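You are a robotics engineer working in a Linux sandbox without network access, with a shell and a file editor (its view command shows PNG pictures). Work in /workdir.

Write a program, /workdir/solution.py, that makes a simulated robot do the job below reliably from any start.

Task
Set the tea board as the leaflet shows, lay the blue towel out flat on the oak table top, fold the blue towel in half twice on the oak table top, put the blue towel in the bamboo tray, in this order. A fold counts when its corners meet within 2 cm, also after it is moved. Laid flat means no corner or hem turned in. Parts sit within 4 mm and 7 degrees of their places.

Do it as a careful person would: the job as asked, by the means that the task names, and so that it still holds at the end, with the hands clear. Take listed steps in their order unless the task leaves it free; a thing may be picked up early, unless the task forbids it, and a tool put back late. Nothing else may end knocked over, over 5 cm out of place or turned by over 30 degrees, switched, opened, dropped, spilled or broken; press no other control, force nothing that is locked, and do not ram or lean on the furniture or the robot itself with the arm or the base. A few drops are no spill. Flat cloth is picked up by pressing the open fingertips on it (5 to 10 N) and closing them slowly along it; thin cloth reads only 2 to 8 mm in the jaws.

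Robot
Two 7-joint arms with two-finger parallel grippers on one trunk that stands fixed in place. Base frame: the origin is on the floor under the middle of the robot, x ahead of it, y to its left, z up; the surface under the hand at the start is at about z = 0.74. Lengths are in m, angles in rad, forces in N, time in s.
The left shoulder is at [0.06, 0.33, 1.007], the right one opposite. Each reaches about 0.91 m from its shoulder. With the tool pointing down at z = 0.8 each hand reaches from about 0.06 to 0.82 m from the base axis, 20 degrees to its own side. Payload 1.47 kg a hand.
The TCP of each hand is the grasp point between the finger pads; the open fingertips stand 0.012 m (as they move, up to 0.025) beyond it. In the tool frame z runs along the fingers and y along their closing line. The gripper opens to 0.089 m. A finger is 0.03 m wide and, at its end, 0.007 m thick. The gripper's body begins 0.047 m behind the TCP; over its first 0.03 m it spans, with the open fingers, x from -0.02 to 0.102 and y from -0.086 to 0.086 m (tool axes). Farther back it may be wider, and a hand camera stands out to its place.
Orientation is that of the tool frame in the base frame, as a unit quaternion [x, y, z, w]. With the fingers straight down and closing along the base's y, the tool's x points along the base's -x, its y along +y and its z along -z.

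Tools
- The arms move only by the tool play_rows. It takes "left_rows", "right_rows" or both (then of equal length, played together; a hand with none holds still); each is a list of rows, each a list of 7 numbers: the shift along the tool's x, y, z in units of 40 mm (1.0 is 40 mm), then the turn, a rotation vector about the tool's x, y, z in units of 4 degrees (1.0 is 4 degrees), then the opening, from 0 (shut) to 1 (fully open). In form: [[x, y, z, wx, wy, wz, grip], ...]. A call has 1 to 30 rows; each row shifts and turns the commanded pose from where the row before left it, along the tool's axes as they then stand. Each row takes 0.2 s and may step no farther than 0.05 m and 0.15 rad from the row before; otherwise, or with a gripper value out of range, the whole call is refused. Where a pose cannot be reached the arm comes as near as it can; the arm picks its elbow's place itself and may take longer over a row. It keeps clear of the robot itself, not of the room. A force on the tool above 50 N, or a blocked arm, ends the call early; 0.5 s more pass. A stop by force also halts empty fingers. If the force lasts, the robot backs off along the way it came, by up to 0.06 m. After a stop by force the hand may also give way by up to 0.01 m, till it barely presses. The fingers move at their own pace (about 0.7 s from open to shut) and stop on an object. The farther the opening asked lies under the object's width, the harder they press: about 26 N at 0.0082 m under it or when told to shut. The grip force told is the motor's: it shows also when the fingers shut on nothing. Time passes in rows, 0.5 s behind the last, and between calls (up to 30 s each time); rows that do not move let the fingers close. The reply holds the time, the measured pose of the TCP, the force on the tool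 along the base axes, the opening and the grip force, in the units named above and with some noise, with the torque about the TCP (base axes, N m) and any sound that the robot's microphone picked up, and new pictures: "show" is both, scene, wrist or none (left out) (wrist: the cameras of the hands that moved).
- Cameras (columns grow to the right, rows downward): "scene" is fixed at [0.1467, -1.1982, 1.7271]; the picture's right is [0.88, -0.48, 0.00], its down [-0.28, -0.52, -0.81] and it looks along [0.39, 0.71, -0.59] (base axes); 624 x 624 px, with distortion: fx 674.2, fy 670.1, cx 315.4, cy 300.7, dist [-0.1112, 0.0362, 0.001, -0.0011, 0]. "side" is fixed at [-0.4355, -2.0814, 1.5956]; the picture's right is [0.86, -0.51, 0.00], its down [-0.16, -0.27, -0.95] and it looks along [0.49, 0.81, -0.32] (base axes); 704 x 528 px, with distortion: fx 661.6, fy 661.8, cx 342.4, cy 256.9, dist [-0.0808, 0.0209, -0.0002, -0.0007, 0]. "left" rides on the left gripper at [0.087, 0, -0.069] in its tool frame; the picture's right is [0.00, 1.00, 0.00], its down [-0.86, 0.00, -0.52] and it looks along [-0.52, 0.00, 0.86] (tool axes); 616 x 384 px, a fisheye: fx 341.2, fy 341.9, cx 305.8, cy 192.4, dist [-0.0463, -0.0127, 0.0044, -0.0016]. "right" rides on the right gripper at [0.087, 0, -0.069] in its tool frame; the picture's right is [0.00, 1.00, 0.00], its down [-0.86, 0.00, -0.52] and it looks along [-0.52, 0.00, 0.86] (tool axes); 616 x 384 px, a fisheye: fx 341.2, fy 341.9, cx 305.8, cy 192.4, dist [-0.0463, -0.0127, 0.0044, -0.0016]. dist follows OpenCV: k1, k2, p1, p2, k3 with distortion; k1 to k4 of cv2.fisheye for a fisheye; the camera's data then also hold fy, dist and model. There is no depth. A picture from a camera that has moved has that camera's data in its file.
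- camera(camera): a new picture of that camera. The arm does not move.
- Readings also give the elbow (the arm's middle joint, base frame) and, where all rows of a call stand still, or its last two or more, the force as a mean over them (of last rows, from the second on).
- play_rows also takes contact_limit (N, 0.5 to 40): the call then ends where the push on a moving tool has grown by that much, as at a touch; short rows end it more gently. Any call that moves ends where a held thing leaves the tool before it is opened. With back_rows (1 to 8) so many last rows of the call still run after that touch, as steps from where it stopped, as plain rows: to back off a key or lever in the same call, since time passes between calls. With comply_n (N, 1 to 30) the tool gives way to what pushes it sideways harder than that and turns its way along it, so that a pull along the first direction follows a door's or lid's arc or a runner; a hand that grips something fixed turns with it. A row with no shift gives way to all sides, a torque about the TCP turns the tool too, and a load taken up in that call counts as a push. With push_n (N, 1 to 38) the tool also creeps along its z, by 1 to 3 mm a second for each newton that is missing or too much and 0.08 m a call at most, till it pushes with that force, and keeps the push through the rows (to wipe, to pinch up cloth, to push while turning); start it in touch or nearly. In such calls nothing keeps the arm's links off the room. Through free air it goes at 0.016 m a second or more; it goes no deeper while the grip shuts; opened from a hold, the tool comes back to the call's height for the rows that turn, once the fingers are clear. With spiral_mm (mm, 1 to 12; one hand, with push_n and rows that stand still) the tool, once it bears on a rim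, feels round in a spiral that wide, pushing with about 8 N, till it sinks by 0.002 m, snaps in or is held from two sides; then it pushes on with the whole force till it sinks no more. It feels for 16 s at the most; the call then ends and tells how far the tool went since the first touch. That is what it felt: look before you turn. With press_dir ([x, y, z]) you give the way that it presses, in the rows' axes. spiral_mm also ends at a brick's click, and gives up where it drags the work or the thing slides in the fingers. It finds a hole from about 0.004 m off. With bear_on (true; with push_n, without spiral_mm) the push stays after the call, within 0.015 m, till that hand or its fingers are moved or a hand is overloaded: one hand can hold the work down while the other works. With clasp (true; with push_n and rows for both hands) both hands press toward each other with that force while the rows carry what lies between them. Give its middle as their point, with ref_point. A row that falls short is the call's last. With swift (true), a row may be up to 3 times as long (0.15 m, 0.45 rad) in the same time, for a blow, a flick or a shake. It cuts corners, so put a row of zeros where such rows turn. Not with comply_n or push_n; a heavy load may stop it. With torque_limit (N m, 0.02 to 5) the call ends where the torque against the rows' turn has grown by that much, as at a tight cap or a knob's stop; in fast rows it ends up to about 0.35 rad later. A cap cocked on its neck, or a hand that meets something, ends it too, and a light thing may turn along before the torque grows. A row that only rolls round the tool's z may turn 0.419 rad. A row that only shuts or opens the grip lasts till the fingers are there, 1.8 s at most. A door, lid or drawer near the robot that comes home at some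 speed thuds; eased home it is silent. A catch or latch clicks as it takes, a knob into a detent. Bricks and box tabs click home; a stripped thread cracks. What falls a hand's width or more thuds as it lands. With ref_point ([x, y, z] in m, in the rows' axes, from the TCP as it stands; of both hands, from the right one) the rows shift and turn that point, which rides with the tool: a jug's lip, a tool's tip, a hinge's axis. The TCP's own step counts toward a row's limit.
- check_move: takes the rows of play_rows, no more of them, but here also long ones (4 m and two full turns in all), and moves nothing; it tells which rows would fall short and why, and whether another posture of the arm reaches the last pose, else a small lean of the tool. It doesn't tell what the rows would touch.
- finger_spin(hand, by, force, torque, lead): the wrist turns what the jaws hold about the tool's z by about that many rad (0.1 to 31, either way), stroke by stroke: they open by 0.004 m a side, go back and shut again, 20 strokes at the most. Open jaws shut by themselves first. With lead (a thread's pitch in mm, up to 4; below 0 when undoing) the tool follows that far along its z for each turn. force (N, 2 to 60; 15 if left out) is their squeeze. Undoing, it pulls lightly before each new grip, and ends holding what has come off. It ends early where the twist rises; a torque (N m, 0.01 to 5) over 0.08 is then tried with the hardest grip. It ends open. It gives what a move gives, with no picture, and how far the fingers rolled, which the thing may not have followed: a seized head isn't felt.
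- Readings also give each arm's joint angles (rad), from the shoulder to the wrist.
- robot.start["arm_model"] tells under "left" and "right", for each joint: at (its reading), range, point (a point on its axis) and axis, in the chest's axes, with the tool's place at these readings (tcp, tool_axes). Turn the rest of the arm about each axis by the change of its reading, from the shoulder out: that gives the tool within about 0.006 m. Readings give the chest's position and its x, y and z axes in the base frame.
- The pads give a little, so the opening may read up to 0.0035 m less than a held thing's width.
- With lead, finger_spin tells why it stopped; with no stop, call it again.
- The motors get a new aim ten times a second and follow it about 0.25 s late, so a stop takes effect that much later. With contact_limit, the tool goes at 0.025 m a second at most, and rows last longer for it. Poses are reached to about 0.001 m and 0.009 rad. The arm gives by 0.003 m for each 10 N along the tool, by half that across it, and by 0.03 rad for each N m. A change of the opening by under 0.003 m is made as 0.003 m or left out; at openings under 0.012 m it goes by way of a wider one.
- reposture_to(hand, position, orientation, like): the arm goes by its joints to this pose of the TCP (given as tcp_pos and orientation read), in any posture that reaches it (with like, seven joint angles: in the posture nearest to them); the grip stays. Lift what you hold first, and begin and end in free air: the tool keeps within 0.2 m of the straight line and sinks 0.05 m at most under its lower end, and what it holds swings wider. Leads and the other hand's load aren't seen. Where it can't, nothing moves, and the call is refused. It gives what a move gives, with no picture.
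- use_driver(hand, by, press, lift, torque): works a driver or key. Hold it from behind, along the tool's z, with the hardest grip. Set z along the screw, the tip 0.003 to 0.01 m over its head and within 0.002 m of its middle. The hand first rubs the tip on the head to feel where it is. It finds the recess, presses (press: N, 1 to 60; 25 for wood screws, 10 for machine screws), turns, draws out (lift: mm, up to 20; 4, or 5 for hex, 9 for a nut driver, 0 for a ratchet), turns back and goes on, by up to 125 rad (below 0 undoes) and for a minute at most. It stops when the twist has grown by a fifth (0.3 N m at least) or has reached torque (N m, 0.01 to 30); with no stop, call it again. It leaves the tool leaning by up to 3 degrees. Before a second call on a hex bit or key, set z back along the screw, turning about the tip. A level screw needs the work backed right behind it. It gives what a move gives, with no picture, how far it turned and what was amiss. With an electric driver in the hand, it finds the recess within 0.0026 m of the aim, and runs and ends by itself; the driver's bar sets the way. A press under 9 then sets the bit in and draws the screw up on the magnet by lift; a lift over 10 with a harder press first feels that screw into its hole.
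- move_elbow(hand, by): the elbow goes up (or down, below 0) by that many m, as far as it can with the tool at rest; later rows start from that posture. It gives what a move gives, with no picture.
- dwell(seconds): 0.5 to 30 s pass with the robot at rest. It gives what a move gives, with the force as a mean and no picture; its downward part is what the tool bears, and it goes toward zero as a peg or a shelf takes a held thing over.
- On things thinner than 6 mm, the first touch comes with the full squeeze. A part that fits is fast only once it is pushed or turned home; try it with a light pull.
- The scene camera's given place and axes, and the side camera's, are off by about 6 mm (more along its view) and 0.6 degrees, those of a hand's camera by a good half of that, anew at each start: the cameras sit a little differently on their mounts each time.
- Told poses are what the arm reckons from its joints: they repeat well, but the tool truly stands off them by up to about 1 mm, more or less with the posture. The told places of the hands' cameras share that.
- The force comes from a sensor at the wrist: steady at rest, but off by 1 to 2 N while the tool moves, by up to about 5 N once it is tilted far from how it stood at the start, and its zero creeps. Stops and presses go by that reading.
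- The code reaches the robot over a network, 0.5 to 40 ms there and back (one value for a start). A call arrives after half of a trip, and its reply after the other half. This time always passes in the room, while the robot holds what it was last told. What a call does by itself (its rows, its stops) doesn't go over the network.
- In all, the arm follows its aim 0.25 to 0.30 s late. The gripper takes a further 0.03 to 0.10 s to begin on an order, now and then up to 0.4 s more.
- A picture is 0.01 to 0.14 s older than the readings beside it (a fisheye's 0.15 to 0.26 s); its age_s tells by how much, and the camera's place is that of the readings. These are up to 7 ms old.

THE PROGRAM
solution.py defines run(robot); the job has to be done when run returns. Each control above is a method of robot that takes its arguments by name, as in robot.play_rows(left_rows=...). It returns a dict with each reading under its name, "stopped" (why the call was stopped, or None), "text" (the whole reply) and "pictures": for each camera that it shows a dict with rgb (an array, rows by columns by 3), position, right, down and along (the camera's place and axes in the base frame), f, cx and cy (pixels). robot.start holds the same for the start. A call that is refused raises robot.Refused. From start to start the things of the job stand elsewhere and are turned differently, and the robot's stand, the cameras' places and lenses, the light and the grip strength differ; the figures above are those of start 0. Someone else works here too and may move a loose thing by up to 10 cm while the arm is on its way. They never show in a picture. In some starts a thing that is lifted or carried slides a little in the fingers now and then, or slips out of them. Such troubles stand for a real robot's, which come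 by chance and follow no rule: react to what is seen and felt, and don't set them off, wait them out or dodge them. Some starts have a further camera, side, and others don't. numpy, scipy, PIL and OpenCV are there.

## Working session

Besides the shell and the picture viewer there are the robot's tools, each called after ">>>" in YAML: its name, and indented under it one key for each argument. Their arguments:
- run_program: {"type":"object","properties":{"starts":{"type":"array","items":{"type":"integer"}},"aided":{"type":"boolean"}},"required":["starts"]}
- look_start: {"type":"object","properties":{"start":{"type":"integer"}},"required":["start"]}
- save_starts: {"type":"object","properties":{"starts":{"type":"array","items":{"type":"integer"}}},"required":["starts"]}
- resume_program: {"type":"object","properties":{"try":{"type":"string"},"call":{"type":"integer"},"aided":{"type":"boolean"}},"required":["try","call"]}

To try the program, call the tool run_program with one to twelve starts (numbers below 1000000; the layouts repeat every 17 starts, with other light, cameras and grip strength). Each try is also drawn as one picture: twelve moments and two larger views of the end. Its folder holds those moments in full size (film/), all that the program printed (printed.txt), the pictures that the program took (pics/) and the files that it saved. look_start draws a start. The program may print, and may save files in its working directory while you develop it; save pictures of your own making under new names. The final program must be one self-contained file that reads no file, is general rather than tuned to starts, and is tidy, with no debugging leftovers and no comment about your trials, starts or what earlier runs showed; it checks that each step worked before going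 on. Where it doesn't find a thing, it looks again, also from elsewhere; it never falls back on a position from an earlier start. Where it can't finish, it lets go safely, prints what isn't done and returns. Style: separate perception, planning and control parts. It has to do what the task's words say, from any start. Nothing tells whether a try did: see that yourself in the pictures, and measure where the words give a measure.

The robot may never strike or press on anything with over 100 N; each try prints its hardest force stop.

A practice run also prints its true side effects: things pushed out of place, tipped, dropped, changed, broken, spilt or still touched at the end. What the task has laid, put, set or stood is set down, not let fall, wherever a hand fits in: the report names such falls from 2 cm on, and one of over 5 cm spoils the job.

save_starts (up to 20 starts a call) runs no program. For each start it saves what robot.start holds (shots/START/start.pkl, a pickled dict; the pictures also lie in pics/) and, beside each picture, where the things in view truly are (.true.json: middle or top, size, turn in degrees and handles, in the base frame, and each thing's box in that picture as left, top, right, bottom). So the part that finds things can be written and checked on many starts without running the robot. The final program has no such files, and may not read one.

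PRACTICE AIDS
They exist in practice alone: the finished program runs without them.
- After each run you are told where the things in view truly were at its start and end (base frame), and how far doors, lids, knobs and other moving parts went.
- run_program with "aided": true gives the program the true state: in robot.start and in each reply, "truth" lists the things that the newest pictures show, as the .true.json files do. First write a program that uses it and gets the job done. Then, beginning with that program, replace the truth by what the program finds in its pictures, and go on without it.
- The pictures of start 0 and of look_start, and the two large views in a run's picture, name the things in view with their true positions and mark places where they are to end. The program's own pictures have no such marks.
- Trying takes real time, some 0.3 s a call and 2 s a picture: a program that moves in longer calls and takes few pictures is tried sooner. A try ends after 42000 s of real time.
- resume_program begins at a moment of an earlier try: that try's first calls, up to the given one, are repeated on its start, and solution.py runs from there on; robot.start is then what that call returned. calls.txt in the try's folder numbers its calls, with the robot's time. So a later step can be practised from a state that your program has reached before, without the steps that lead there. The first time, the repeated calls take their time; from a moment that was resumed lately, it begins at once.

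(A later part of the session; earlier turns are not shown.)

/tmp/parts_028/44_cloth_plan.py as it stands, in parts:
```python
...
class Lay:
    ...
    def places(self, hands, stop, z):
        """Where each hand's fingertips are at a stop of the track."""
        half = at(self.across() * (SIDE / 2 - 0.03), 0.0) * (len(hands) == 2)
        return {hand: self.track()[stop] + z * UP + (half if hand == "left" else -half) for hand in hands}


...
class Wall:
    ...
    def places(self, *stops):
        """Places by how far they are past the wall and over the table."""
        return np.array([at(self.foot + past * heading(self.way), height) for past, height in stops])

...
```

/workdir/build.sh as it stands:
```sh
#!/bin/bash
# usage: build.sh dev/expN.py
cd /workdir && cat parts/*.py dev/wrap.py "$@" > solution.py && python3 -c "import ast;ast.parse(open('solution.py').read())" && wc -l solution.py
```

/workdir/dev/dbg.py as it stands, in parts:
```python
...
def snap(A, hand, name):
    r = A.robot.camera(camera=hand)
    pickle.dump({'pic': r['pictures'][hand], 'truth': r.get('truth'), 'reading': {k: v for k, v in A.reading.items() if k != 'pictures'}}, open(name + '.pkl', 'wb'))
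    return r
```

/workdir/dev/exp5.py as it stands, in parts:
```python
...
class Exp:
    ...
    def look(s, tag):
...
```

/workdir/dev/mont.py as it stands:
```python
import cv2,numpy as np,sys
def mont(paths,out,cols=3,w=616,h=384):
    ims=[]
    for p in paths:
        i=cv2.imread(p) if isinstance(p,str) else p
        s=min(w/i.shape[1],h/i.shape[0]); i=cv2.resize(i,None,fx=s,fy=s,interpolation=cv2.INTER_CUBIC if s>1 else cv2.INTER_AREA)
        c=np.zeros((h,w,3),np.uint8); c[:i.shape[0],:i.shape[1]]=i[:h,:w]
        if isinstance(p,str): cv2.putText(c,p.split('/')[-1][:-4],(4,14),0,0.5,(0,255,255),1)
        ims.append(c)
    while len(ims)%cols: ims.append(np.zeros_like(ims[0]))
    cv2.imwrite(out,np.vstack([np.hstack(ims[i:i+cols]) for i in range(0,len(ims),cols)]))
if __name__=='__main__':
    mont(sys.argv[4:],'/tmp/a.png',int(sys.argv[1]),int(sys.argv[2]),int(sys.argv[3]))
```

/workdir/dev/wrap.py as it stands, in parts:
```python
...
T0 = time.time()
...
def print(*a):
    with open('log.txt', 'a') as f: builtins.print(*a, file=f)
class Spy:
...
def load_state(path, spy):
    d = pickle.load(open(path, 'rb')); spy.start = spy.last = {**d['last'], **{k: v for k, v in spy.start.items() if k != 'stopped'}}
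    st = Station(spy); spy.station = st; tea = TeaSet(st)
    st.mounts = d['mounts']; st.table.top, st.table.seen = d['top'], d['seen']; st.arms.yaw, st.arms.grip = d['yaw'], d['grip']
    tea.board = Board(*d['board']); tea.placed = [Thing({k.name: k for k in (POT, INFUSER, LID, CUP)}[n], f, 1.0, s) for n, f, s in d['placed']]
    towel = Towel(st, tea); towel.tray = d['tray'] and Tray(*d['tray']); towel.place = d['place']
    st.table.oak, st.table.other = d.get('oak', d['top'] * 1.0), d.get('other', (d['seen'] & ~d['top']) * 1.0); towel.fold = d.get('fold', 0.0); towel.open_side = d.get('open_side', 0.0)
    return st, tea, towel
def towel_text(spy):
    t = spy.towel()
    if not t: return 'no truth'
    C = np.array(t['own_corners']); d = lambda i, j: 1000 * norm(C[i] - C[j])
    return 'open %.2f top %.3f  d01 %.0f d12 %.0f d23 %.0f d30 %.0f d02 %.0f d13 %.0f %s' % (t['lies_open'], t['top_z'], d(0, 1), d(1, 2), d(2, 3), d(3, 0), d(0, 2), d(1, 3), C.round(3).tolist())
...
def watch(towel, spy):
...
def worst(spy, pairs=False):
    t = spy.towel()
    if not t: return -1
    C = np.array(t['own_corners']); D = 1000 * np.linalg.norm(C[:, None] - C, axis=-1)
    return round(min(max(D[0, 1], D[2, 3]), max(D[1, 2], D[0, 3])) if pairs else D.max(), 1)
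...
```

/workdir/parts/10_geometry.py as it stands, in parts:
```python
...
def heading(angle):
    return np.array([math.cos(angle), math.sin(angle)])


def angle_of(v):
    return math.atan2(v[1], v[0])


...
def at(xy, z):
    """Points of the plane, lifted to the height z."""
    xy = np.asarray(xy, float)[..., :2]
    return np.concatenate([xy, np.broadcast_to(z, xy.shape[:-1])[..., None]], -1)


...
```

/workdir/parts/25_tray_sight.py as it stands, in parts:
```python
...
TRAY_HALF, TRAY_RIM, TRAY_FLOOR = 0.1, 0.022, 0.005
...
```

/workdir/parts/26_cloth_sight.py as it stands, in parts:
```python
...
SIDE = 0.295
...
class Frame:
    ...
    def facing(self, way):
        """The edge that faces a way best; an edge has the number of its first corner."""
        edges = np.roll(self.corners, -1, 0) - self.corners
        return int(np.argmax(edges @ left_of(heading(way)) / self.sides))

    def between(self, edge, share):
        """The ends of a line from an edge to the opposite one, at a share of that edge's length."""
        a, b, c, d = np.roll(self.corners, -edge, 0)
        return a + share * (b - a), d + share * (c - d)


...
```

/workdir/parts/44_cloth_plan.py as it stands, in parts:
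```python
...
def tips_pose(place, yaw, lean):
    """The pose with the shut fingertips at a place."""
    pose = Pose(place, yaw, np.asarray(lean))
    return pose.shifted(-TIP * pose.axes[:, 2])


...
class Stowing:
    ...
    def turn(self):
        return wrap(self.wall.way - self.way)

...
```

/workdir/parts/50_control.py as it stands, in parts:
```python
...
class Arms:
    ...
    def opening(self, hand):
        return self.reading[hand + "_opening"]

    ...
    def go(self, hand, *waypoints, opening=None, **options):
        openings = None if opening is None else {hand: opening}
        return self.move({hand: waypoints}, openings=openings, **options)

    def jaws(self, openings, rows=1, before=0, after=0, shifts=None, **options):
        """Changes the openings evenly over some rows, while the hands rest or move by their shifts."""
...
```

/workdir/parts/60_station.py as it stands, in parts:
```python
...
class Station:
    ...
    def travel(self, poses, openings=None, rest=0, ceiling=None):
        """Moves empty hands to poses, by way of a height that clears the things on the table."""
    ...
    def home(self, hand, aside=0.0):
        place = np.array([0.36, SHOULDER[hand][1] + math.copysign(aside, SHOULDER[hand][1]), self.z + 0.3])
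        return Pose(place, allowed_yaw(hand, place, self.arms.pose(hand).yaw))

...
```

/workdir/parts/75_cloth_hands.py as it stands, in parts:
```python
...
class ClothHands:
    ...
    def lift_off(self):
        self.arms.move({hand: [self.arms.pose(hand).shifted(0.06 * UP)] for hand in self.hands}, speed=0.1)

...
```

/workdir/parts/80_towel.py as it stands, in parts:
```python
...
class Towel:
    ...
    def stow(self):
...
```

View /tmp/a.png

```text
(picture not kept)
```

```bash
cd /workdir; cat dev/wrap.py; cat dev/exp38.py
```

```text
import os, time, json, pickle, glob as _glob, traceback, builtins
T0 = time.time()
START = int(os.getcwd().split('start')[-1].split('_')[0]) if 'start' in os.getcwd() else -1
np.set_printoptions(suppress=True, precision=4, linewidth=200)
def print(*a):
    with open('log.txt', 'a') as f: builtins.print(*a, file=f)
class Spy:
    def __init__(s, robot):
        s.r = robot; s.start = robot.start; s.Refused = robot.Refused; s.n = 0; s.last = robot.start; s.truth = robot.start.get('truth'); s.station = None; s.cloth = False
    def __getattr__(s, name):
        def call(**kw):
            s.n += 1
            try: r = getattr(s.r, name)(**kw)
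            except s.Refused as e:
                print('REFUSED', s.n, name, e); raise
            if r.get('truth'): s.truth = r['truth']
            who = [f.name for f in traceback.extract_stack()[:-1] if f.name not in ('call', 'play', 'move', 'go', '<module>', 'run', '<listcomp>')][-3:]
            if name == 'camera' and kw['camera'] in ('scene', 'side'):
                pass
            elif name == 'camera':
                f = sorted(_glob.glob('pics/*.png'))[-1]
                h = kw['camera']
                json.dump({'opening': s.last.get(h + '_opening'), 'tcp': s.last.get(h + '_tcp_pos'), 'quat': s.last.get(h + '_orientation'), 'truth': r.get('truth'), 'who': who, 'call': s.n,
                           'mount': list(s.station.mounts[h]) if s.station and h in s.station.mounts else None, 'z': s.station.z if s.station else 0.74}, open(f[:-4] + '.meta', 'w'))
                with open('trace.txt', 'a') as o: o.write('%d camera %s %s\n' % (s.n, f, '/'.join(who)))
            elif 'time' in r:
                s.last = r
                line = '%d t=%.1f real=%.0f %s %s' % (s.n, r['time'], time.time() - T0, '/'.join(who), (r['stopped'] or '')[:110])
                for h in ('left', 'right'):
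                    if h + '_rows' in kw or kw.get('hand') == h:
                        line += ' | %s %s F%s op%.4f M%s ff%.0f q %s' % (h[0], r[h + '_tcp_pos'], r[h + '_force'], r[h + '_opening'], r[h + '_moment'], r[h + '_finger_force'], ' '.join('%.1f' % q for q in r[h + '_joint angles']))
                extra = [l for l in r['text'].split('\n') if not l.startswith(('left_', 'right_', 'chest', 'time', 'left joints', 'right joints', 'stopped'))]
                if extra and name != 'move_elbow': line += ' !! ' + ' '.join(extra)[:200]
                t = s.towel()
                if t and s.cloth: line += '\n        towel %s open %.2f top %.3f' % (t['own_corners'], t['lies_open'], t['top_z'])
                with open('trace.txt', 'a') as o: o.write(line + '\n')
            return r
        return call
    def towel(s):
        for t in s.truth or []:
            if 'towel' in t['name']: return t
def tea_errors(truth):
    get = lambda n: [t for t in truth if t['name'] == n]
    if not get('tea board'): return 'no board'
    b = get('tea board')[0]; B = Board(at(b['centre'][:2], 0.74), math.radians(b['yaw'])); out = []
    for n in ('clay teapot', 'tea infuser', 'teapot lid'):
        for t in get(n): out.append('%s %.1f z%.3f t%s' % (n[-3:], 1000 * norm(np.array(t['centre'][:2]) - B.point(POT_SEAT)[:2]), t['foot_top_z'][0], t['tilt']) + (' yaw%d' % np.degrees(wrap(math.radians(t['yaw'] - b['yaw']))) if 'clay' in n else ''))
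    for t in get('tea cup'): out.append('cup %.1f z%.3f t%s' % (1000 * min(norm(np.array(t['centre'][:2]) - B.point(s)[:2]) for s in CUP_SEATS), t['foot_top_z'][0], t['tilt']))
    return ' | '.join(out)
def save_state(towel, spy):
    st, tea = towel.station, towel.tea
    os.makedirs('state', exist_ok=True)
    pickle.dump({'mounts': st.mounts, 'top': st.table.top, 'seen': st.table.seen, 'oak': st.table.oak, 'other': st.table.other, 'fold': towel.fold, 'open_side': towel.open_side, 'yaw': dict(st.arms.yaw), 'grip': dict(st.arms.grip), 'board': (tea.board.middle, tea.board.yaw),
                 'placed': [(t.kind.name, t.foot, t.spout) for t in tea.placed], 'tray': towel.tray and (towel.tray.middle, towel.tray.yaw), 'place': towel.place,
                 'last': {k: v for k, v in spy.last.items() if k not in ('pictures', 'truth')}}, open('state/%d.pkl' % spy.n, 'wb'))
def load_state(path, spy):
    d = pickle.load(open(path, 'rb')); spy.start = spy.last = {**d['last'], **{k: v for k, v in spy.start.items() if k != 'stopped'}}
    st = Station(spy); spy.station = st; tea = TeaSet(st)
    st.mounts = d['mounts']; st.table.top, st.table.seen = d['top'], d['seen']; st.arms.yaw, st.arms.grip = d['yaw'], d['grip']
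    tea.board = Board(*d['board']); tea.placed = [Thing({k.name: k for k in (POT, INFUSER, LID, CUP)}[n], f, 1.0, s) for n, f, s in d['placed']]
    towel = Towel(st, tea); towel.tray = d['tray'] and Tray(*d['tray']); towel.place = d['place']
    st.table.oak, st.table.other = d.get('oak', d['top'] * 1.0), d.get('other', (d['seen'] & ~d['top']) * 1.0); towel.fold = d.get('fold', 0.0); towel.open_side = d.get('open_side', 0.0)
    return st, tea, towel
def towel_text(spy):
    t = spy.towel()
    if not t: return 'no truth'
    C = np.array(t['own_corners']); d = lambda i, j: 1000 * norm(C[i] - C[j])
    return 'open %.2f top %.3f  d01 %.0f d12 %.0f d23 %.0f d30 %.0f d02 %.0f d13 %.0f %s' % (t['lies_open'], t['top_z'], d(0, 1), d(1, 2), d(2, 3), d(3, 0), d(0, 2), d(1, 3), C.round(3).tolist())
def snap(st, hand, tag):
    st.view(hand); print('   SNAP', tag, sorted(_glob.glob('pics/*.png'))[-1], st.arms.opening(hand), towel_text(st.robot))
def watch(towel, spy):
    look, take, H = towel.look, towel.take, towel.hands
    def looked(*a):
        look(*a); c = towel.cloth; save_state(towel, spy); F = c.frame
        print('LOOK call %d t %.0f real %.0f area %.2f whole %d open %d flat %d %s |' % (spy.n, spy.last['time'], time.time() - T0, c.area / SIDE ** 2, c.whole, c.is_open(), c.is_flat(),
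              'sides %s gaps %s rag %.0f' % (np.round(F.sides * 1000).astype(int), np.round(F.gaps * 1000).astype(int), F.ragged * 1000) if F else ''), towel_text(spy))
    def taken(grasp):
        text = {h: (k.point.round(3).tolist(), round(math.degrees(k.way)), round(float(grasp.yaws[h]), 2)) for h, k in grasp.holds.items()}
        ok = take(grasp)
        print('  TAKE', ok, 'turn %.2f merit %.3f' % (grasp.turn, grasp.merit), text)
        return ok
    def logged(obj, name, text):
        f = getattr(obj, name)
        def g(*a, **kw):
            r = f(*a, **kw); print('   ', name, r, text(*a)); return r
        setattr(obj, name, g)
    towel.look, towel.take = looked, taken
    ops = lambda *a: '%s call %d' % ({h: towel.arms.opening(h) for h in H.hands}, spy.n)
    logged(H, 'smooth', lambda g: '%s %s' % ({h: (k.point.round(3).tolist(), round(math.degrees(k.way))) for h, k in g.holds.items()}, towel_text(spy)))
    logged(H, 'hang', lambda lay, *a: 'lay %s way %d merit %.3f lean %.2f %s' % (lay.middle.round(3), math.degrees(lay.way), lay.merit, getattr(lay, 'first_lean', 0), towel_text(spy)))
    logged(H, 'lay_down', lambda *a: towel_text(spy))
    logged(H, 'draw', lambda *a: towel_text(spy))
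    logged(H, 'smooth_hem', lambda g: '%s %s' % ({h: (k.point.round(3).tolist(), round(math.degrees(k.way))) for h, k in g.holds.items()}, towel_text(spy)))
    for name in ('pinch', 'scoop', 'nip'): logged(H, name, ops)
    logged(towel, 'still_there', lambda *a: '')
    logged(towel, 'come_to_scoop', lambda h, f: str(f))
    logged(H, 'turn_over', lambda *a: towel_text(spy))
def worst(spy, pairs=False):
    t = spy.towel()
    if not t: return -1
    C = np.array(t['own_corners']); D = 1000 * np.linalg.norm(C[:, None] - C, axis=-1)
    return round(min(max(D[0, 1], D[2, 3]), max(D[1, 2], D[0, 3])) if pairs else D.max(), 1)
def close_up(towel, point, tag, distance=0.14, tilt=-0.35, out=None):
    """dev: the right (or left) camera looks at a point from the side that out names"""
    st = towel.station; best = None
    for hand in SHOULDER:
        for turn in (0, 0.4, -0.4, 0.8, -0.8):
            for k in (-1, 0, 1):
                yaw = wrap(out + math.pi + turn) + 2 * math.pi * k
                pose = looking_at(at(point, towel.z + 0.005), distance, yaw, tilt)
                if allowed_yaw(hand, pose.p, yaw) == yaw and 0.3 < arm_stretch(hand, pose) < 0.62 and hand_room(pose, MAX_OPENING, towel.around.clutter) > 0.008:
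                    cost = abs(turn) + 0.3 * (hand == 'left') + 0.02 * abs(yaw - st.arms.pose(hand).yaw)
                    if best is None or cost < best[0]: best = (cost, hand, pose)
    if best is None: return print('   no close-up', tag)
    _, hand, pose = best
    if best[0] > 0.25: print('   close-up compromise', tag, hand, round(best[0], 2))
    st.travel({hand: pose, OTHER[hand]: st.home(OTHER[hand], 0.22)}, {hand: MAX_OPENING}, rest=2, ceiling=0.15); snap(st, hand, tag)
BUDGET = 5600
def run(robot):
    spy = Spy(robot); st = Station(spy); spy.station = st
    tea = TeaSet(st); mock = 'mock' in os.getcwd()
    try:
        if mock: MOCK_TEA(tea)
        else: tea.run()
        print('RESULT', tea_errors(spy.truth), 'real', time.time() - T0)
        spy.cloth = True
        towel = Towel(st, tea); H = towel.hands; S = {'n': 0}
        watch(towel, spy)
        look, lay_anew = towel.look, towel.lay_anew
        def limited(*a):
            if time.time() - T0 > BUDGET + 700 * (towel.stage in ('1', '2', '3')): raise Unfinished('time')
            return look(*a)
        towel.look = limited
        def anew(*planners):
            S['n'] += 1
            def named(p):
                def g(*a):
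                    r = p(*a)
                    if r: print('LAY', S['n'], getattr(p, 'func', p).__name__, 'OVER' if getattr(p, 'keywords', {}).get('turn_over') else '')
                    elif p is plan_combing: print('  no comb')
                    return r
                return g
            return lay_anew(*map(named, planners))
        towel.lay_anew = anew
        def after(name, tag):
            f = getattr(H, name)
            def g(*a, **kw):
                r = f(*a, **kw)
                if towel.stage in ('1', '2', '3'): [snap(st, h, towel.stage + tag) for h in H.hands]
                return r
            setattr(H, name, g)
        towel.stage = ''
        for name in ('pinch', 'hang', 'scoop', 'turn_over', 'nip'): after(name, name)
        pat, meet = H.pat, towel.corners_meet
        def patted(hand, pose):
            h = pat(hand, pose); S['pats'].append('%.2f/%.1f' % (1000 * (h - st.z), st.arms.force(hand)[2])); return h
        H.pat = patted
        def corners_meet():
            cloth = towel.cloth; S['pats'] = []
            c = max(cloth.frame.corners, key=lambda c: c @ heading(towel.open_side)); d = unit(cloth.frame.corners.mean(0) - c)
            print('CORNER', towel.stage, c.round(4).tolist(), round(angle_of(d), 3), 'D', worst(spy), cloth.frame.corners.round(4).tolist(), towel_text(spy))
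            ok = meet()
            print('PROBE', towel.stage, c.round(4).tolist(), round(angle_of(d), 3), ' '.join(S['pats']), ok, 'D', worst(spy), towel_text(spy))
            return ok or 0 < worst(spy) < 20
        towel.corners_meet = corners_meet
        def step(name, stage, tag, size):
            f = getattr(towel, name)
            def g():
                if stage == '1':
                    print('SPREAD call', spy.n, towel_text(spy))
                towel.stage = stage; ok = f()
                towel.stage = ''
                print(tag, ok, worst(spy, stage == '1'), 'call', spy.n, 'misfit %.1f' % (1000 * towel.cloth.misfit(size, SIDE / 2)), towel_text(spy))
                return ok
            setattr(towel, name, g)
        step('fold_once', '1', 'FOLD1', SIDE); step('fold_again', '2', 'FOLD2', SIDE / 2); step('stow', '3', 'STOWED', SIDE / 2)
        while True:
            towel.run(); print('DONE real', time.time() - T0)
            if mock or time.time() - T0 > BUDGET - 900: break
            towel.look(0.01); towel.loosen()
    except Exception as e:
        print(traceback.format_exc() if not isinstance(e, Unfinished) else ''); print('FAILED', repr(e))
    st.withdraw()
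    print('real', time.time() - T0)
```

```bash
cd /workdir; cat > dev/exp39.py <<'EOF'
def run(robot):
    spy = Spy(robot); spy.n = 195; spy.cloth = True
    st, tea, towel = load_state('/workdir/runs/050_start2649/state/195.pkl', spy)
    watch(towel, spy); H, A, hand = towel.hands, towel.arms, 'left'
    try:
        towel.look(0.006)
        nip, draw = H.nip, H.draw
        def seen(*a):
            r = nip(*a); snap(st, hand, 'nip')
            return A.opening(hand) > 0.003
        H.nip = seen
        def drawn(*a):
            r = draw(*a); snap(st, hand, 'drawn'); return r
        H.draw = drawn
        towel.corners_meet = lambda: True
        print('STOWED', towel.stow(), worst(spy), towel_text(spy))
    except Exception as e:
        print(traceback.format_exc())
    print('real', time.time() - T0)
EOF
./build.sh dev/exp39.py
```

```text
2727 solution.py
```

>>> resume_program:
  try: "050_start2649"
  call: 195
  aided: true

```text
start 2649: the program ran to its end; ended at 360 s after 14 calls; force stops 0; side effects: none; picture: runs/052_start2649/film.png
truly, at the start (base frame, m): tea board middle [0.543, -0.286, 0.748], turned -97.0 degrees; clay teapot middle [0.347, -0.382, 0.772], turned -90.0 degrees; tea infuser middle [0.476, -0.091, 0.759], turned 125.0 degrees; teapot lid middle [0.388, -0.274, 0.756], turned -62.0 degrees; tea cup middle [0.343, -0.135, 0.76], turned 107.0 degrees; tea cup middle [0.357, -0.026, 0.76], turned 153.0 degrees; tea cup middle [0.3, -0.286, 0.76], turned -10.0 degrees; tea cup middle [0.381, -0.467, 0.76], turned 6.0 degrees; blue towel middle [0.49, 0.079, 0.757], its own corners [[0.514, 0.137, 0.749], [0.532, 0.014, 0.741], [0.373, 0.009, 0.741], [0.468, 0.205, 0.741]], 31% lying open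; oak table top top [0.565, 0.01, 0.74], turned -90.0 degrees; cloth tray top [0.38, 0.36, 0.745], turned -90.0 degrees; tea set leaflet middle [0.762, -0.204, 0.873], turned -88.0 degrees; bamboo tray middle [0.38, 0.36, 0.751], turned -90.0 degrees
truly, at the end (base frame, m): tea board middle [0.543, -0.286, 0.748], turned -97.0 degrees; clay teapot middle [0.551, -0.219, 0.784], turned -96.0 degrees; tea infuser middle [0.55, -0.219, 0.799], turned 125.0 degrees; teapot lid middle [0.55, -0.219, 0.827], turned -62.0 degrees; tea cup middle [0.505, -0.304, 0.772], turned 107.0 degrees; tea cup middle [0.497, -0.37, 0.772], turned 153.0 degrees; tea cup middle [0.569, -0.378, 0.772], turned -11.0 degrees; tea cup middle [0.575, -0.312, 0.772], turned 6.0 degrees; blue towel middle [0.373, 0.355, 0.749], its own corners [[0.294, 0.302, 0.757], [0.3, 0.288, 0.746], [0.296, 0.288, 0.747], [0.295, 0.298, 0.758]], 26% lying open; oak table top top [0.565, 0.01, 0.74], turned -90.0 degrees; cloth tray top [0.38, 0.357, 0.745], turned -90.0 degrees; bamboo tray middle [0.38, 0.357, 0.751], turned -90.0 degrees
```

```bash
cd /workdir; cut -c1-330 runs/052_start2649/log.txt; ls runs/052_start2649/pics | tail -12; python3 dev/mont.py 3 616 384 $(ls runs/052_start2649/pics/2[3-9]*.png | tail -5)
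```

```text
LOOK call 197 t 337 real 6 area 0.25 whole 1 open 0 flat 0 sides [144 146 146 145] gaps [5 2 2 3] rag 3 | open 0.26 top 0.757  d01 15 d12 5 d23 13 d30 2 d02 14 d13 15 [[0.325, -0.005, 0.756], [0.327, -0.008, 0.741], [0.322, -0.007, 0.742], [0.323, -0.006, 0.755]]
    still_there True 
    nip False {'left': 0.0125} call 202
   SNAP nip pics/240_left.png 0.0125 open 0.25 top 0.761  d01 16 d12 6 d23 13 d30 2 d02 15 d13 15 [[0.324, -0.002, 0.756], [0.327, -0.008, 0.741], [0.321, -0.007, 0.742], [0.323, -0.004, 0.755]]
    draw True open 0.26 top 0.774  d01 20 d12 4 d23 16 d30 5 d02 18 d13 18 [[0.294, 0.303, 0.757], [0.3, 0.288, 0.746], [0.296, 0.288, 0.747], [0.295, 0.299, 0.759]]
   SNAP drawn pics/242_left.png 0.0108 open 0.26 top 0.774  d01 20 d12 4 d23 16 d30 5 d02 18 d13 18 [[0.294, 0.303, 0.757], [0.3, 0.288, 0.746], [0.296, 0.288, 0.747], [0.295, 0.299, 0.759]]
LOOK call 209 t 360 real 162 area 0.25 whole 1 open 0 flat 0 sides [149 147 142 150] gaps [5 2 2 3] rag 3 | open 0.26 top 0.765  d01 19 d12 4 d23 15 d30 4 d02 17 d13 16 [[0.294, 0.302, 0.757], [0.3, 0.288, 0.746], [0.296, 0.288, 0.747], [0.295, 0.298, 0.758]]
STOWED True 18.8 open 0.26 top 0.765  d01 19 d12 4 d23 15 d30 4 d02 17 d13 16 [[0.294, 0.302, 0.757], [0.3, 0.288, 0.746], [0.296, 0.288, 0.747], [0.295, 0.298, 0.758]]
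real 162.03558540344238
236_left.json
236_left.meta
236_left.png
240_left.json
240_left.meta
240_left.png
242_left.json
242_left.meta
242_left.png
247_right.json
247_right.meta
247_right.png
```

View /tmp/a.png

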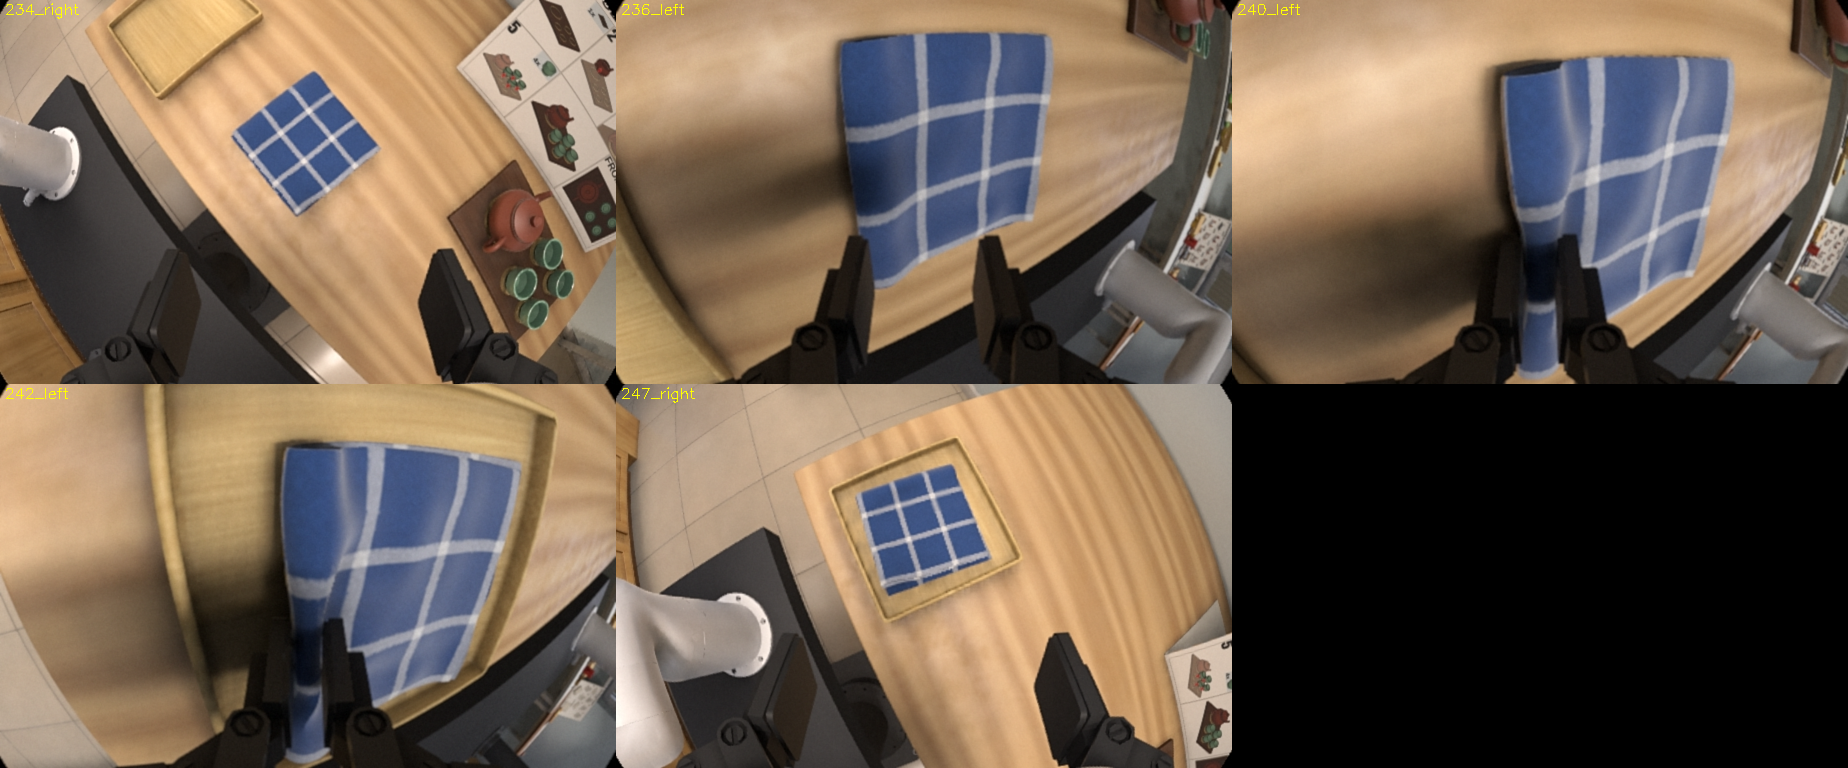

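```bash
cd /workdir; python3 dev/nips.py 050 2>&1 | cut -c1-220 | head -40; cat > dev/exp39.py <<'EOF'
def run(robot):
    spy = Spy(robot); spy.n = 195; spy.cloth = True
    st, tea, towel = load_state('/workdir/runs/050_start2649/state/195.pkl', spy)
    watch(towel, spy); H, A, hand = towel.hands, towel.arms, 'left'
    try:
        towel.look(0.006)
        nip, draw = H.nip, H.draw; S = {}
        def seen(h, stowing):
            r = nip(h, stowing); S['stowing'] = stowing
            return A.opening(hand) > 0.003
        H.nip = seen
        meet = towel.corners_meet
        towel.corners_meet = lambda: True
        print('STOWED', towel.stow(), worst(spy), towel_text(spy))
        stowing = S['stowing']
        nose, tail = towel.cloth.frame.between(towel.cloth.frame.facing(stowing.wall.way), 0.5); way = angle_of(nose - tail)
        print('nose', nose, 'tail', tail, 'end', stowing.wall.places((TRAY_HALF + SIDE / 4 - 0.012, 0)))
        poses = [tips_pose(at(nose + out * heading(way), st.z + TRAY_FLOOR + h), stowing.yaw + stowing.turn(), (0.0, 0.0))
                 for out, h in ((0.0, 0.07), (0.0, 0.02), (-0.001, 0.016), (-0.008, 0.011), (-0.013, 0.005))]
        st.travel({hand: poses[0], 'right': st.home('right', H.ASIDE)}, {hand: 0.0}, rest=1, ceiling=0.15)
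        H.hands = [hand]; A.go(hand, poses[1], speed=0.08, rest=1); snap(st, hand, 'before')
        A.go(hand, *poses[2:], speed=0.025); snap(st, hand, 'rolled')
        A.jaws({hand: 0.0}, rows=4, push_n=4); snap(st, hand, 'pressed')
        H.lift_off(); snap(st, hand, 'lifted')
        towel.look(TRAY_FLOOR + 0.006)
    except Exception as e:
        print(traceback.format_exc())
    print('real', time.time() - T0)
EOF
./build.sh dev/exp39.py
```

```text
050_start2486 T op 0.0043 ff 26 F [-0.6, 0.0, 3.4] dt 3.3 touch z 0.7737 stop end z 0.7666 | top 0.760 0.760 czmax 0.754 nose-low 143 nose-high 152 over 19 lean 0.7 sc 0.0027
050_start2505 F op 0.0064 ff 13 F [0.1, 0.7, 7.2] dt 8.0 touch z 0.7739 stop end z 0.7696 | top 0.765 0.765 czmax 0.753 nose-low 149 nose-high 145 over 22 lean 0.7 sc 0.0032
050_start2505 F op 0.0131 ff 18 F [0.7, 0.2, 4.2] dt 3.3 touch z 0.7739 stop end z 0.7681 | top 0.762 0.763 czmax 0.748 nose-low 147 nose-high 142 over 27 lean 0.7 sc 0.0035
050_start2524 T op 0.0058 ff 6 F [0.0, -0.2, 1.9] dt 7.8 touch z 0.7745 stop end z 0.7673 | top 0.760 0.760 czmax 0.756 nose-low 143 nose-high 149 over 22 lean 0.7 sc 0.0029
050_start2543 T op 0.0044 ff 20 F [-0.4, -0.6, 3.3] dt 3.3 touch z 0.7736 stop end z 0.7667 | top 0.759 0.759 czmax 0.754 nose-low 144 nose-high 147 over 20 lean 0.7 sc 0.0027
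050_start2580 T op 0.0048 ff 20 F [-0.8, -0.5, 3.0] dt 3.1 touch z 0.7735 stop end z 0.7668 | top 0.757 0.758 czmax 0.752 nose-low 146 nose-high 151 over 13 lean 0.6 sc 0.0027
050_start2580 F op 0.0063 ff 16 F [-0.3, 1.3, 6.4] dt 3.1 touch z 0.7735 stop end z 0.7691 | top 0.756 0.755 czmax 0.749 nose-low 149 nose-high 151 over 24 lean 0.7 sc 0.0032
050_start2586 F op 0.0112 ff 23 F [0.6, 1.2, 4.5] dt 3.3 touch z 0.7743 stop end z 0.7683 | top 0.764 0.764 czmax 0.745 nose-low 146 nose-high 148 over 22 lean 0.7 sc 0.0028
050_start2602 T op 0.0048 ff 4 F [-0.9, 0.9, 1.2] dt 7.9 touch z 0.7743 stop end z 0.7673 | top 0.763 0.762 czmax 0.749 nose-low 141 nose-high 150 over 29 lean 0.7 sc 0.0036
050_start2627 F op 0.0112 ff 21 F [-0.9, -0.1, 3.9] dt 3.1 touch z 0.7745 stop end z 0.7680 | top 0.755 0.755 czmax 0.750 nose-low 144 nose-high 146 over 21 lean 0.7 sc 0.0029
050_start2649 F op 0.0125 ff 28 F [-0.3, 0.1, 4.5] dt 3.1 touch z 0.7744 stop end z 0.7685 | top 0.757 0.756 czmax 0.755 nose-low 144 nose-high 142 over 20 lean 0.7 sc 0.0028
050_start2652 T op 0.0044 ff 17 F [-0.2, -0.5, 2.1] dt 3.1 touch z 0.7739 stop end z 0.7672 | top 0.760 0.760 czmax 0.746 nose-low 141 nose-high 146 over 20 lean 0.5 sc 0.0028
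050_start2652 F op 0.0024 ff 10 F [-0.6, 1.3, 4.4] dt 7.8 touch z 0.7740 stop end z 0.7687 | top 0.763 0.758 czmax 0.753 nose-low 140 nose-high 146 over 24 lean 0.5 sc 0.0028
050_start2685 T op 0.0035 ff 28 F [0.4, 1.1, 4.9] dt 3.3 touch z 0.7739 stop end z 0.7683 | top 0.760 0.755 czmax 0.754 nose-low 147 nose-high 144 over 23 lean 0.7 sc 0.0027
050_start2685 F op 0.0015 ff 28 F [0.0, 1.1, 1.7] dt 4.3 touch z 0.7738 stop end z 0.7663 | top 0.771 0.771 czmax 0.751 nose-low 147 nose-high 149 over 22 lean 0.7 sc 0.0027
2736 solution.py
```

>>> resume_program:
  try: "050_start2649"
  call: 195
  aided: true

```text
start 2649: the program ran to its end; ended at 376 s after 23 calls; force stops 0; side effects: none; picture: runs/053_start2649/film.png
truly, at the start (base frame, m): tea board middle [0.543, -0.286, 0.748], turned -97.0 degrees; clay teapot middle [0.347, -0.382, 0.772], turned -90.0 degrees; tea infuser middle [0.476, -0.091, 0.759], turned 125.0 degrees; teapot lid middle [0.388, -0.274, 0.756], turned -62.0 degrees; tea cup middle [0.343, -0.135, 0.76], turned 107.0 degrees; tea cup middle [0.357, -0.026, 0.76], turned 153.0 degrees; tea cup middle [0.3, -0.286, 0.76], turned -10.0 degrees; tea cup middle [0.381, -0.467, 0.76], turned 6.0 degrees; blue towel middle [0.49, 0.079, 0.757], its own corners [[0.514, 0.137, 0.749], [0.532, 0.014, 0.741], [0.373, 0.009, 0.741], [0.468, 0.205, 0.741]], 31% lying open; oak table top top [0.565, 0.01, 0.74], turned -90.0 degrees; cloth tray top [0.38, 0.36, 0.745], turned -90.0 degrees; tea set leaflet middle [0.762, -0.204, 0.873], turned -88.0 degrees; bamboo tray middle [0.38, 0.36, 0.751], turned -90.0 degrees
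truly, at the end (base frame, m): tea board middle [0.543, -0.286, 0.748], turned -97.0 degrees; clay teapot middle [0.551, -0.219, 0.784], turned -96.0 degrees; tea infuser middle [0.55, -0.219, 0.799], turned 125.0 degrees; teapot lid middle [0.55, -0.219, 0.827], turned -62.0 degrees; tea cup middle [0.505, -0.304, 0.772], turned 107.0 degrees; tea cup middle [0.497, -0.37, 0.772], turned 153.0 degrees; tea cup middle [0.569, -0.378, 0.772], turned -11.0 degrees; tea cup middle [0.575, -0.312, 0.772], turned 6.0 degrees; blue towel middle [0.379, 0.353, 0.749], its own corners [[0.3, 0.299, 0.752], [0.312, 0.28, 0.746], [0.308, 0.28, 0.748], [0.31, 0.289, 0.765]], 25% lying open; oak table top top [0.565, 0.01, 0.74], turned -90.0 degrees; cloth tray top [0.38, 0.357, 0.745], turned -90.0 degrees; bamboo tray middle [0.38, 0.357, 0.751], turned -90.0 degrees
```

```bash
cd /workdir; cut -c1-330 runs/053_start2649/log.txt; python3 dev/mont.py 3 616 384 $(ls runs/053_start2649/pics/2[3-9]*.png | tail -6)
```

```text
LOOK call 197 t 337 real 7 area 0.25 whole 1 open 0 flat 0 sides [146 147 147 145] gaps [6 2 3 3] rag 4 | open 0.26 top 0.757  d01 15 d12 5 d23 13 d30 2 d02 14 d13 15 [[0.325, -0.005, 0.756], [0.327, -0.008, 0.741], [0.322, -0.007, 0.742], [0.323, -0.006, 0.755]]
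    still_there True 
    nip False {'left': 0.012} call 202
    draw True open 0.25 top 0.771  d01 24 d12 4 d23 19 d30 19 d02 22 d13 21 [[0.3, 0.301, 0.751], [0.313, 0.281, 0.746], [0.309, 0.281, 0.748], [0.31, 0.291, 0.764]]
LOOK call 207 t 360 real 208 area 0.25 whole 1 open 0 flat 0 sides [153 137 143 156] gaps [10  2  2  2] rag 9 | open 0.26 top 0.766  d01 24 d12 4 d23 20 d30 20 d02 22 d13 22 [[0.3, 0.301, 0.751], [0.313, 0.281, 0.746], [0.309, 0.281, 0.748], [0.31, 0.291, 0.765]]
STOWED False 24.4 open 0.26 top 0.766  d01 24 d12 4 d23 20 d30 20 d02 22 d13 22 [[0.3, 0.301, 0.751], [0.313, 0.281, 0.746], [0.309, 0.281, 0.748], [0.31, 0.291, 0.765]]
nose [0.3835 0.4301] tail [0.3774 0.284 ] end [[0.3806 0.416  0.    ]]
   SNAP before pics/248_left.png 0.0 open 0.26 top 0.766  d01 24 d12 4 d23 20 d30 20 d02 22 d13 22 [[0.3, 0.301, 0.751], [0.313, 0.281, 0.746], [0.309, 0.281, 0.748], [0.31, 0.291, 0.765]]
   SNAP rolled pics/250_left.png 0.0 open 0.25 top 0.765  d01 23 d12 5 d23 20 d30 19 d02 22 d13 21 [[0.3, 0.299, 0.752], [0.312, 0.28, 0.746], [0.308, 0.279, 0.748], [0.31, 0.289, 0.765]]
   SNAP pressed pics/252_left.png 0.0 open 0.25 top 0.765  d01 23 d12 5 d23 20 d30 19 d02 22 d13 21 [[0.3, 0.299, 0.752], [0.312, 0.28, 0.746], [0.308, 0.279, 0.748], [0.31, 0.289, 0.765]]
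   SNAP lifted pics/254_left.png 0.0 open 0.25 top 0.765  d01 23 d12 4 d23 19 d30 19 d02 21 d13 21 [[0.3, 0.299, 0.752], [0.312, 0.28, 0.746], [0.308, 0.28, 0.748], [0.31, 0.289, 0.765]]
LOOK call 218 t 376 real 303 area 0.25 whole 1 open 0 flat 0 sides [152 136 145 153] gaps [11  2  2  3] rag 8 | open 0.25 top 0.765  d01 23 d12 4 d23 19 d30 19 d02 21 d13 21 [[0.3, 0.299, 0.752], [0.312, 0.28, 0.746], [0.308, 0.28, 0.748], [0.31, 0.289, 0.765]]
real 303.39493894577026
```

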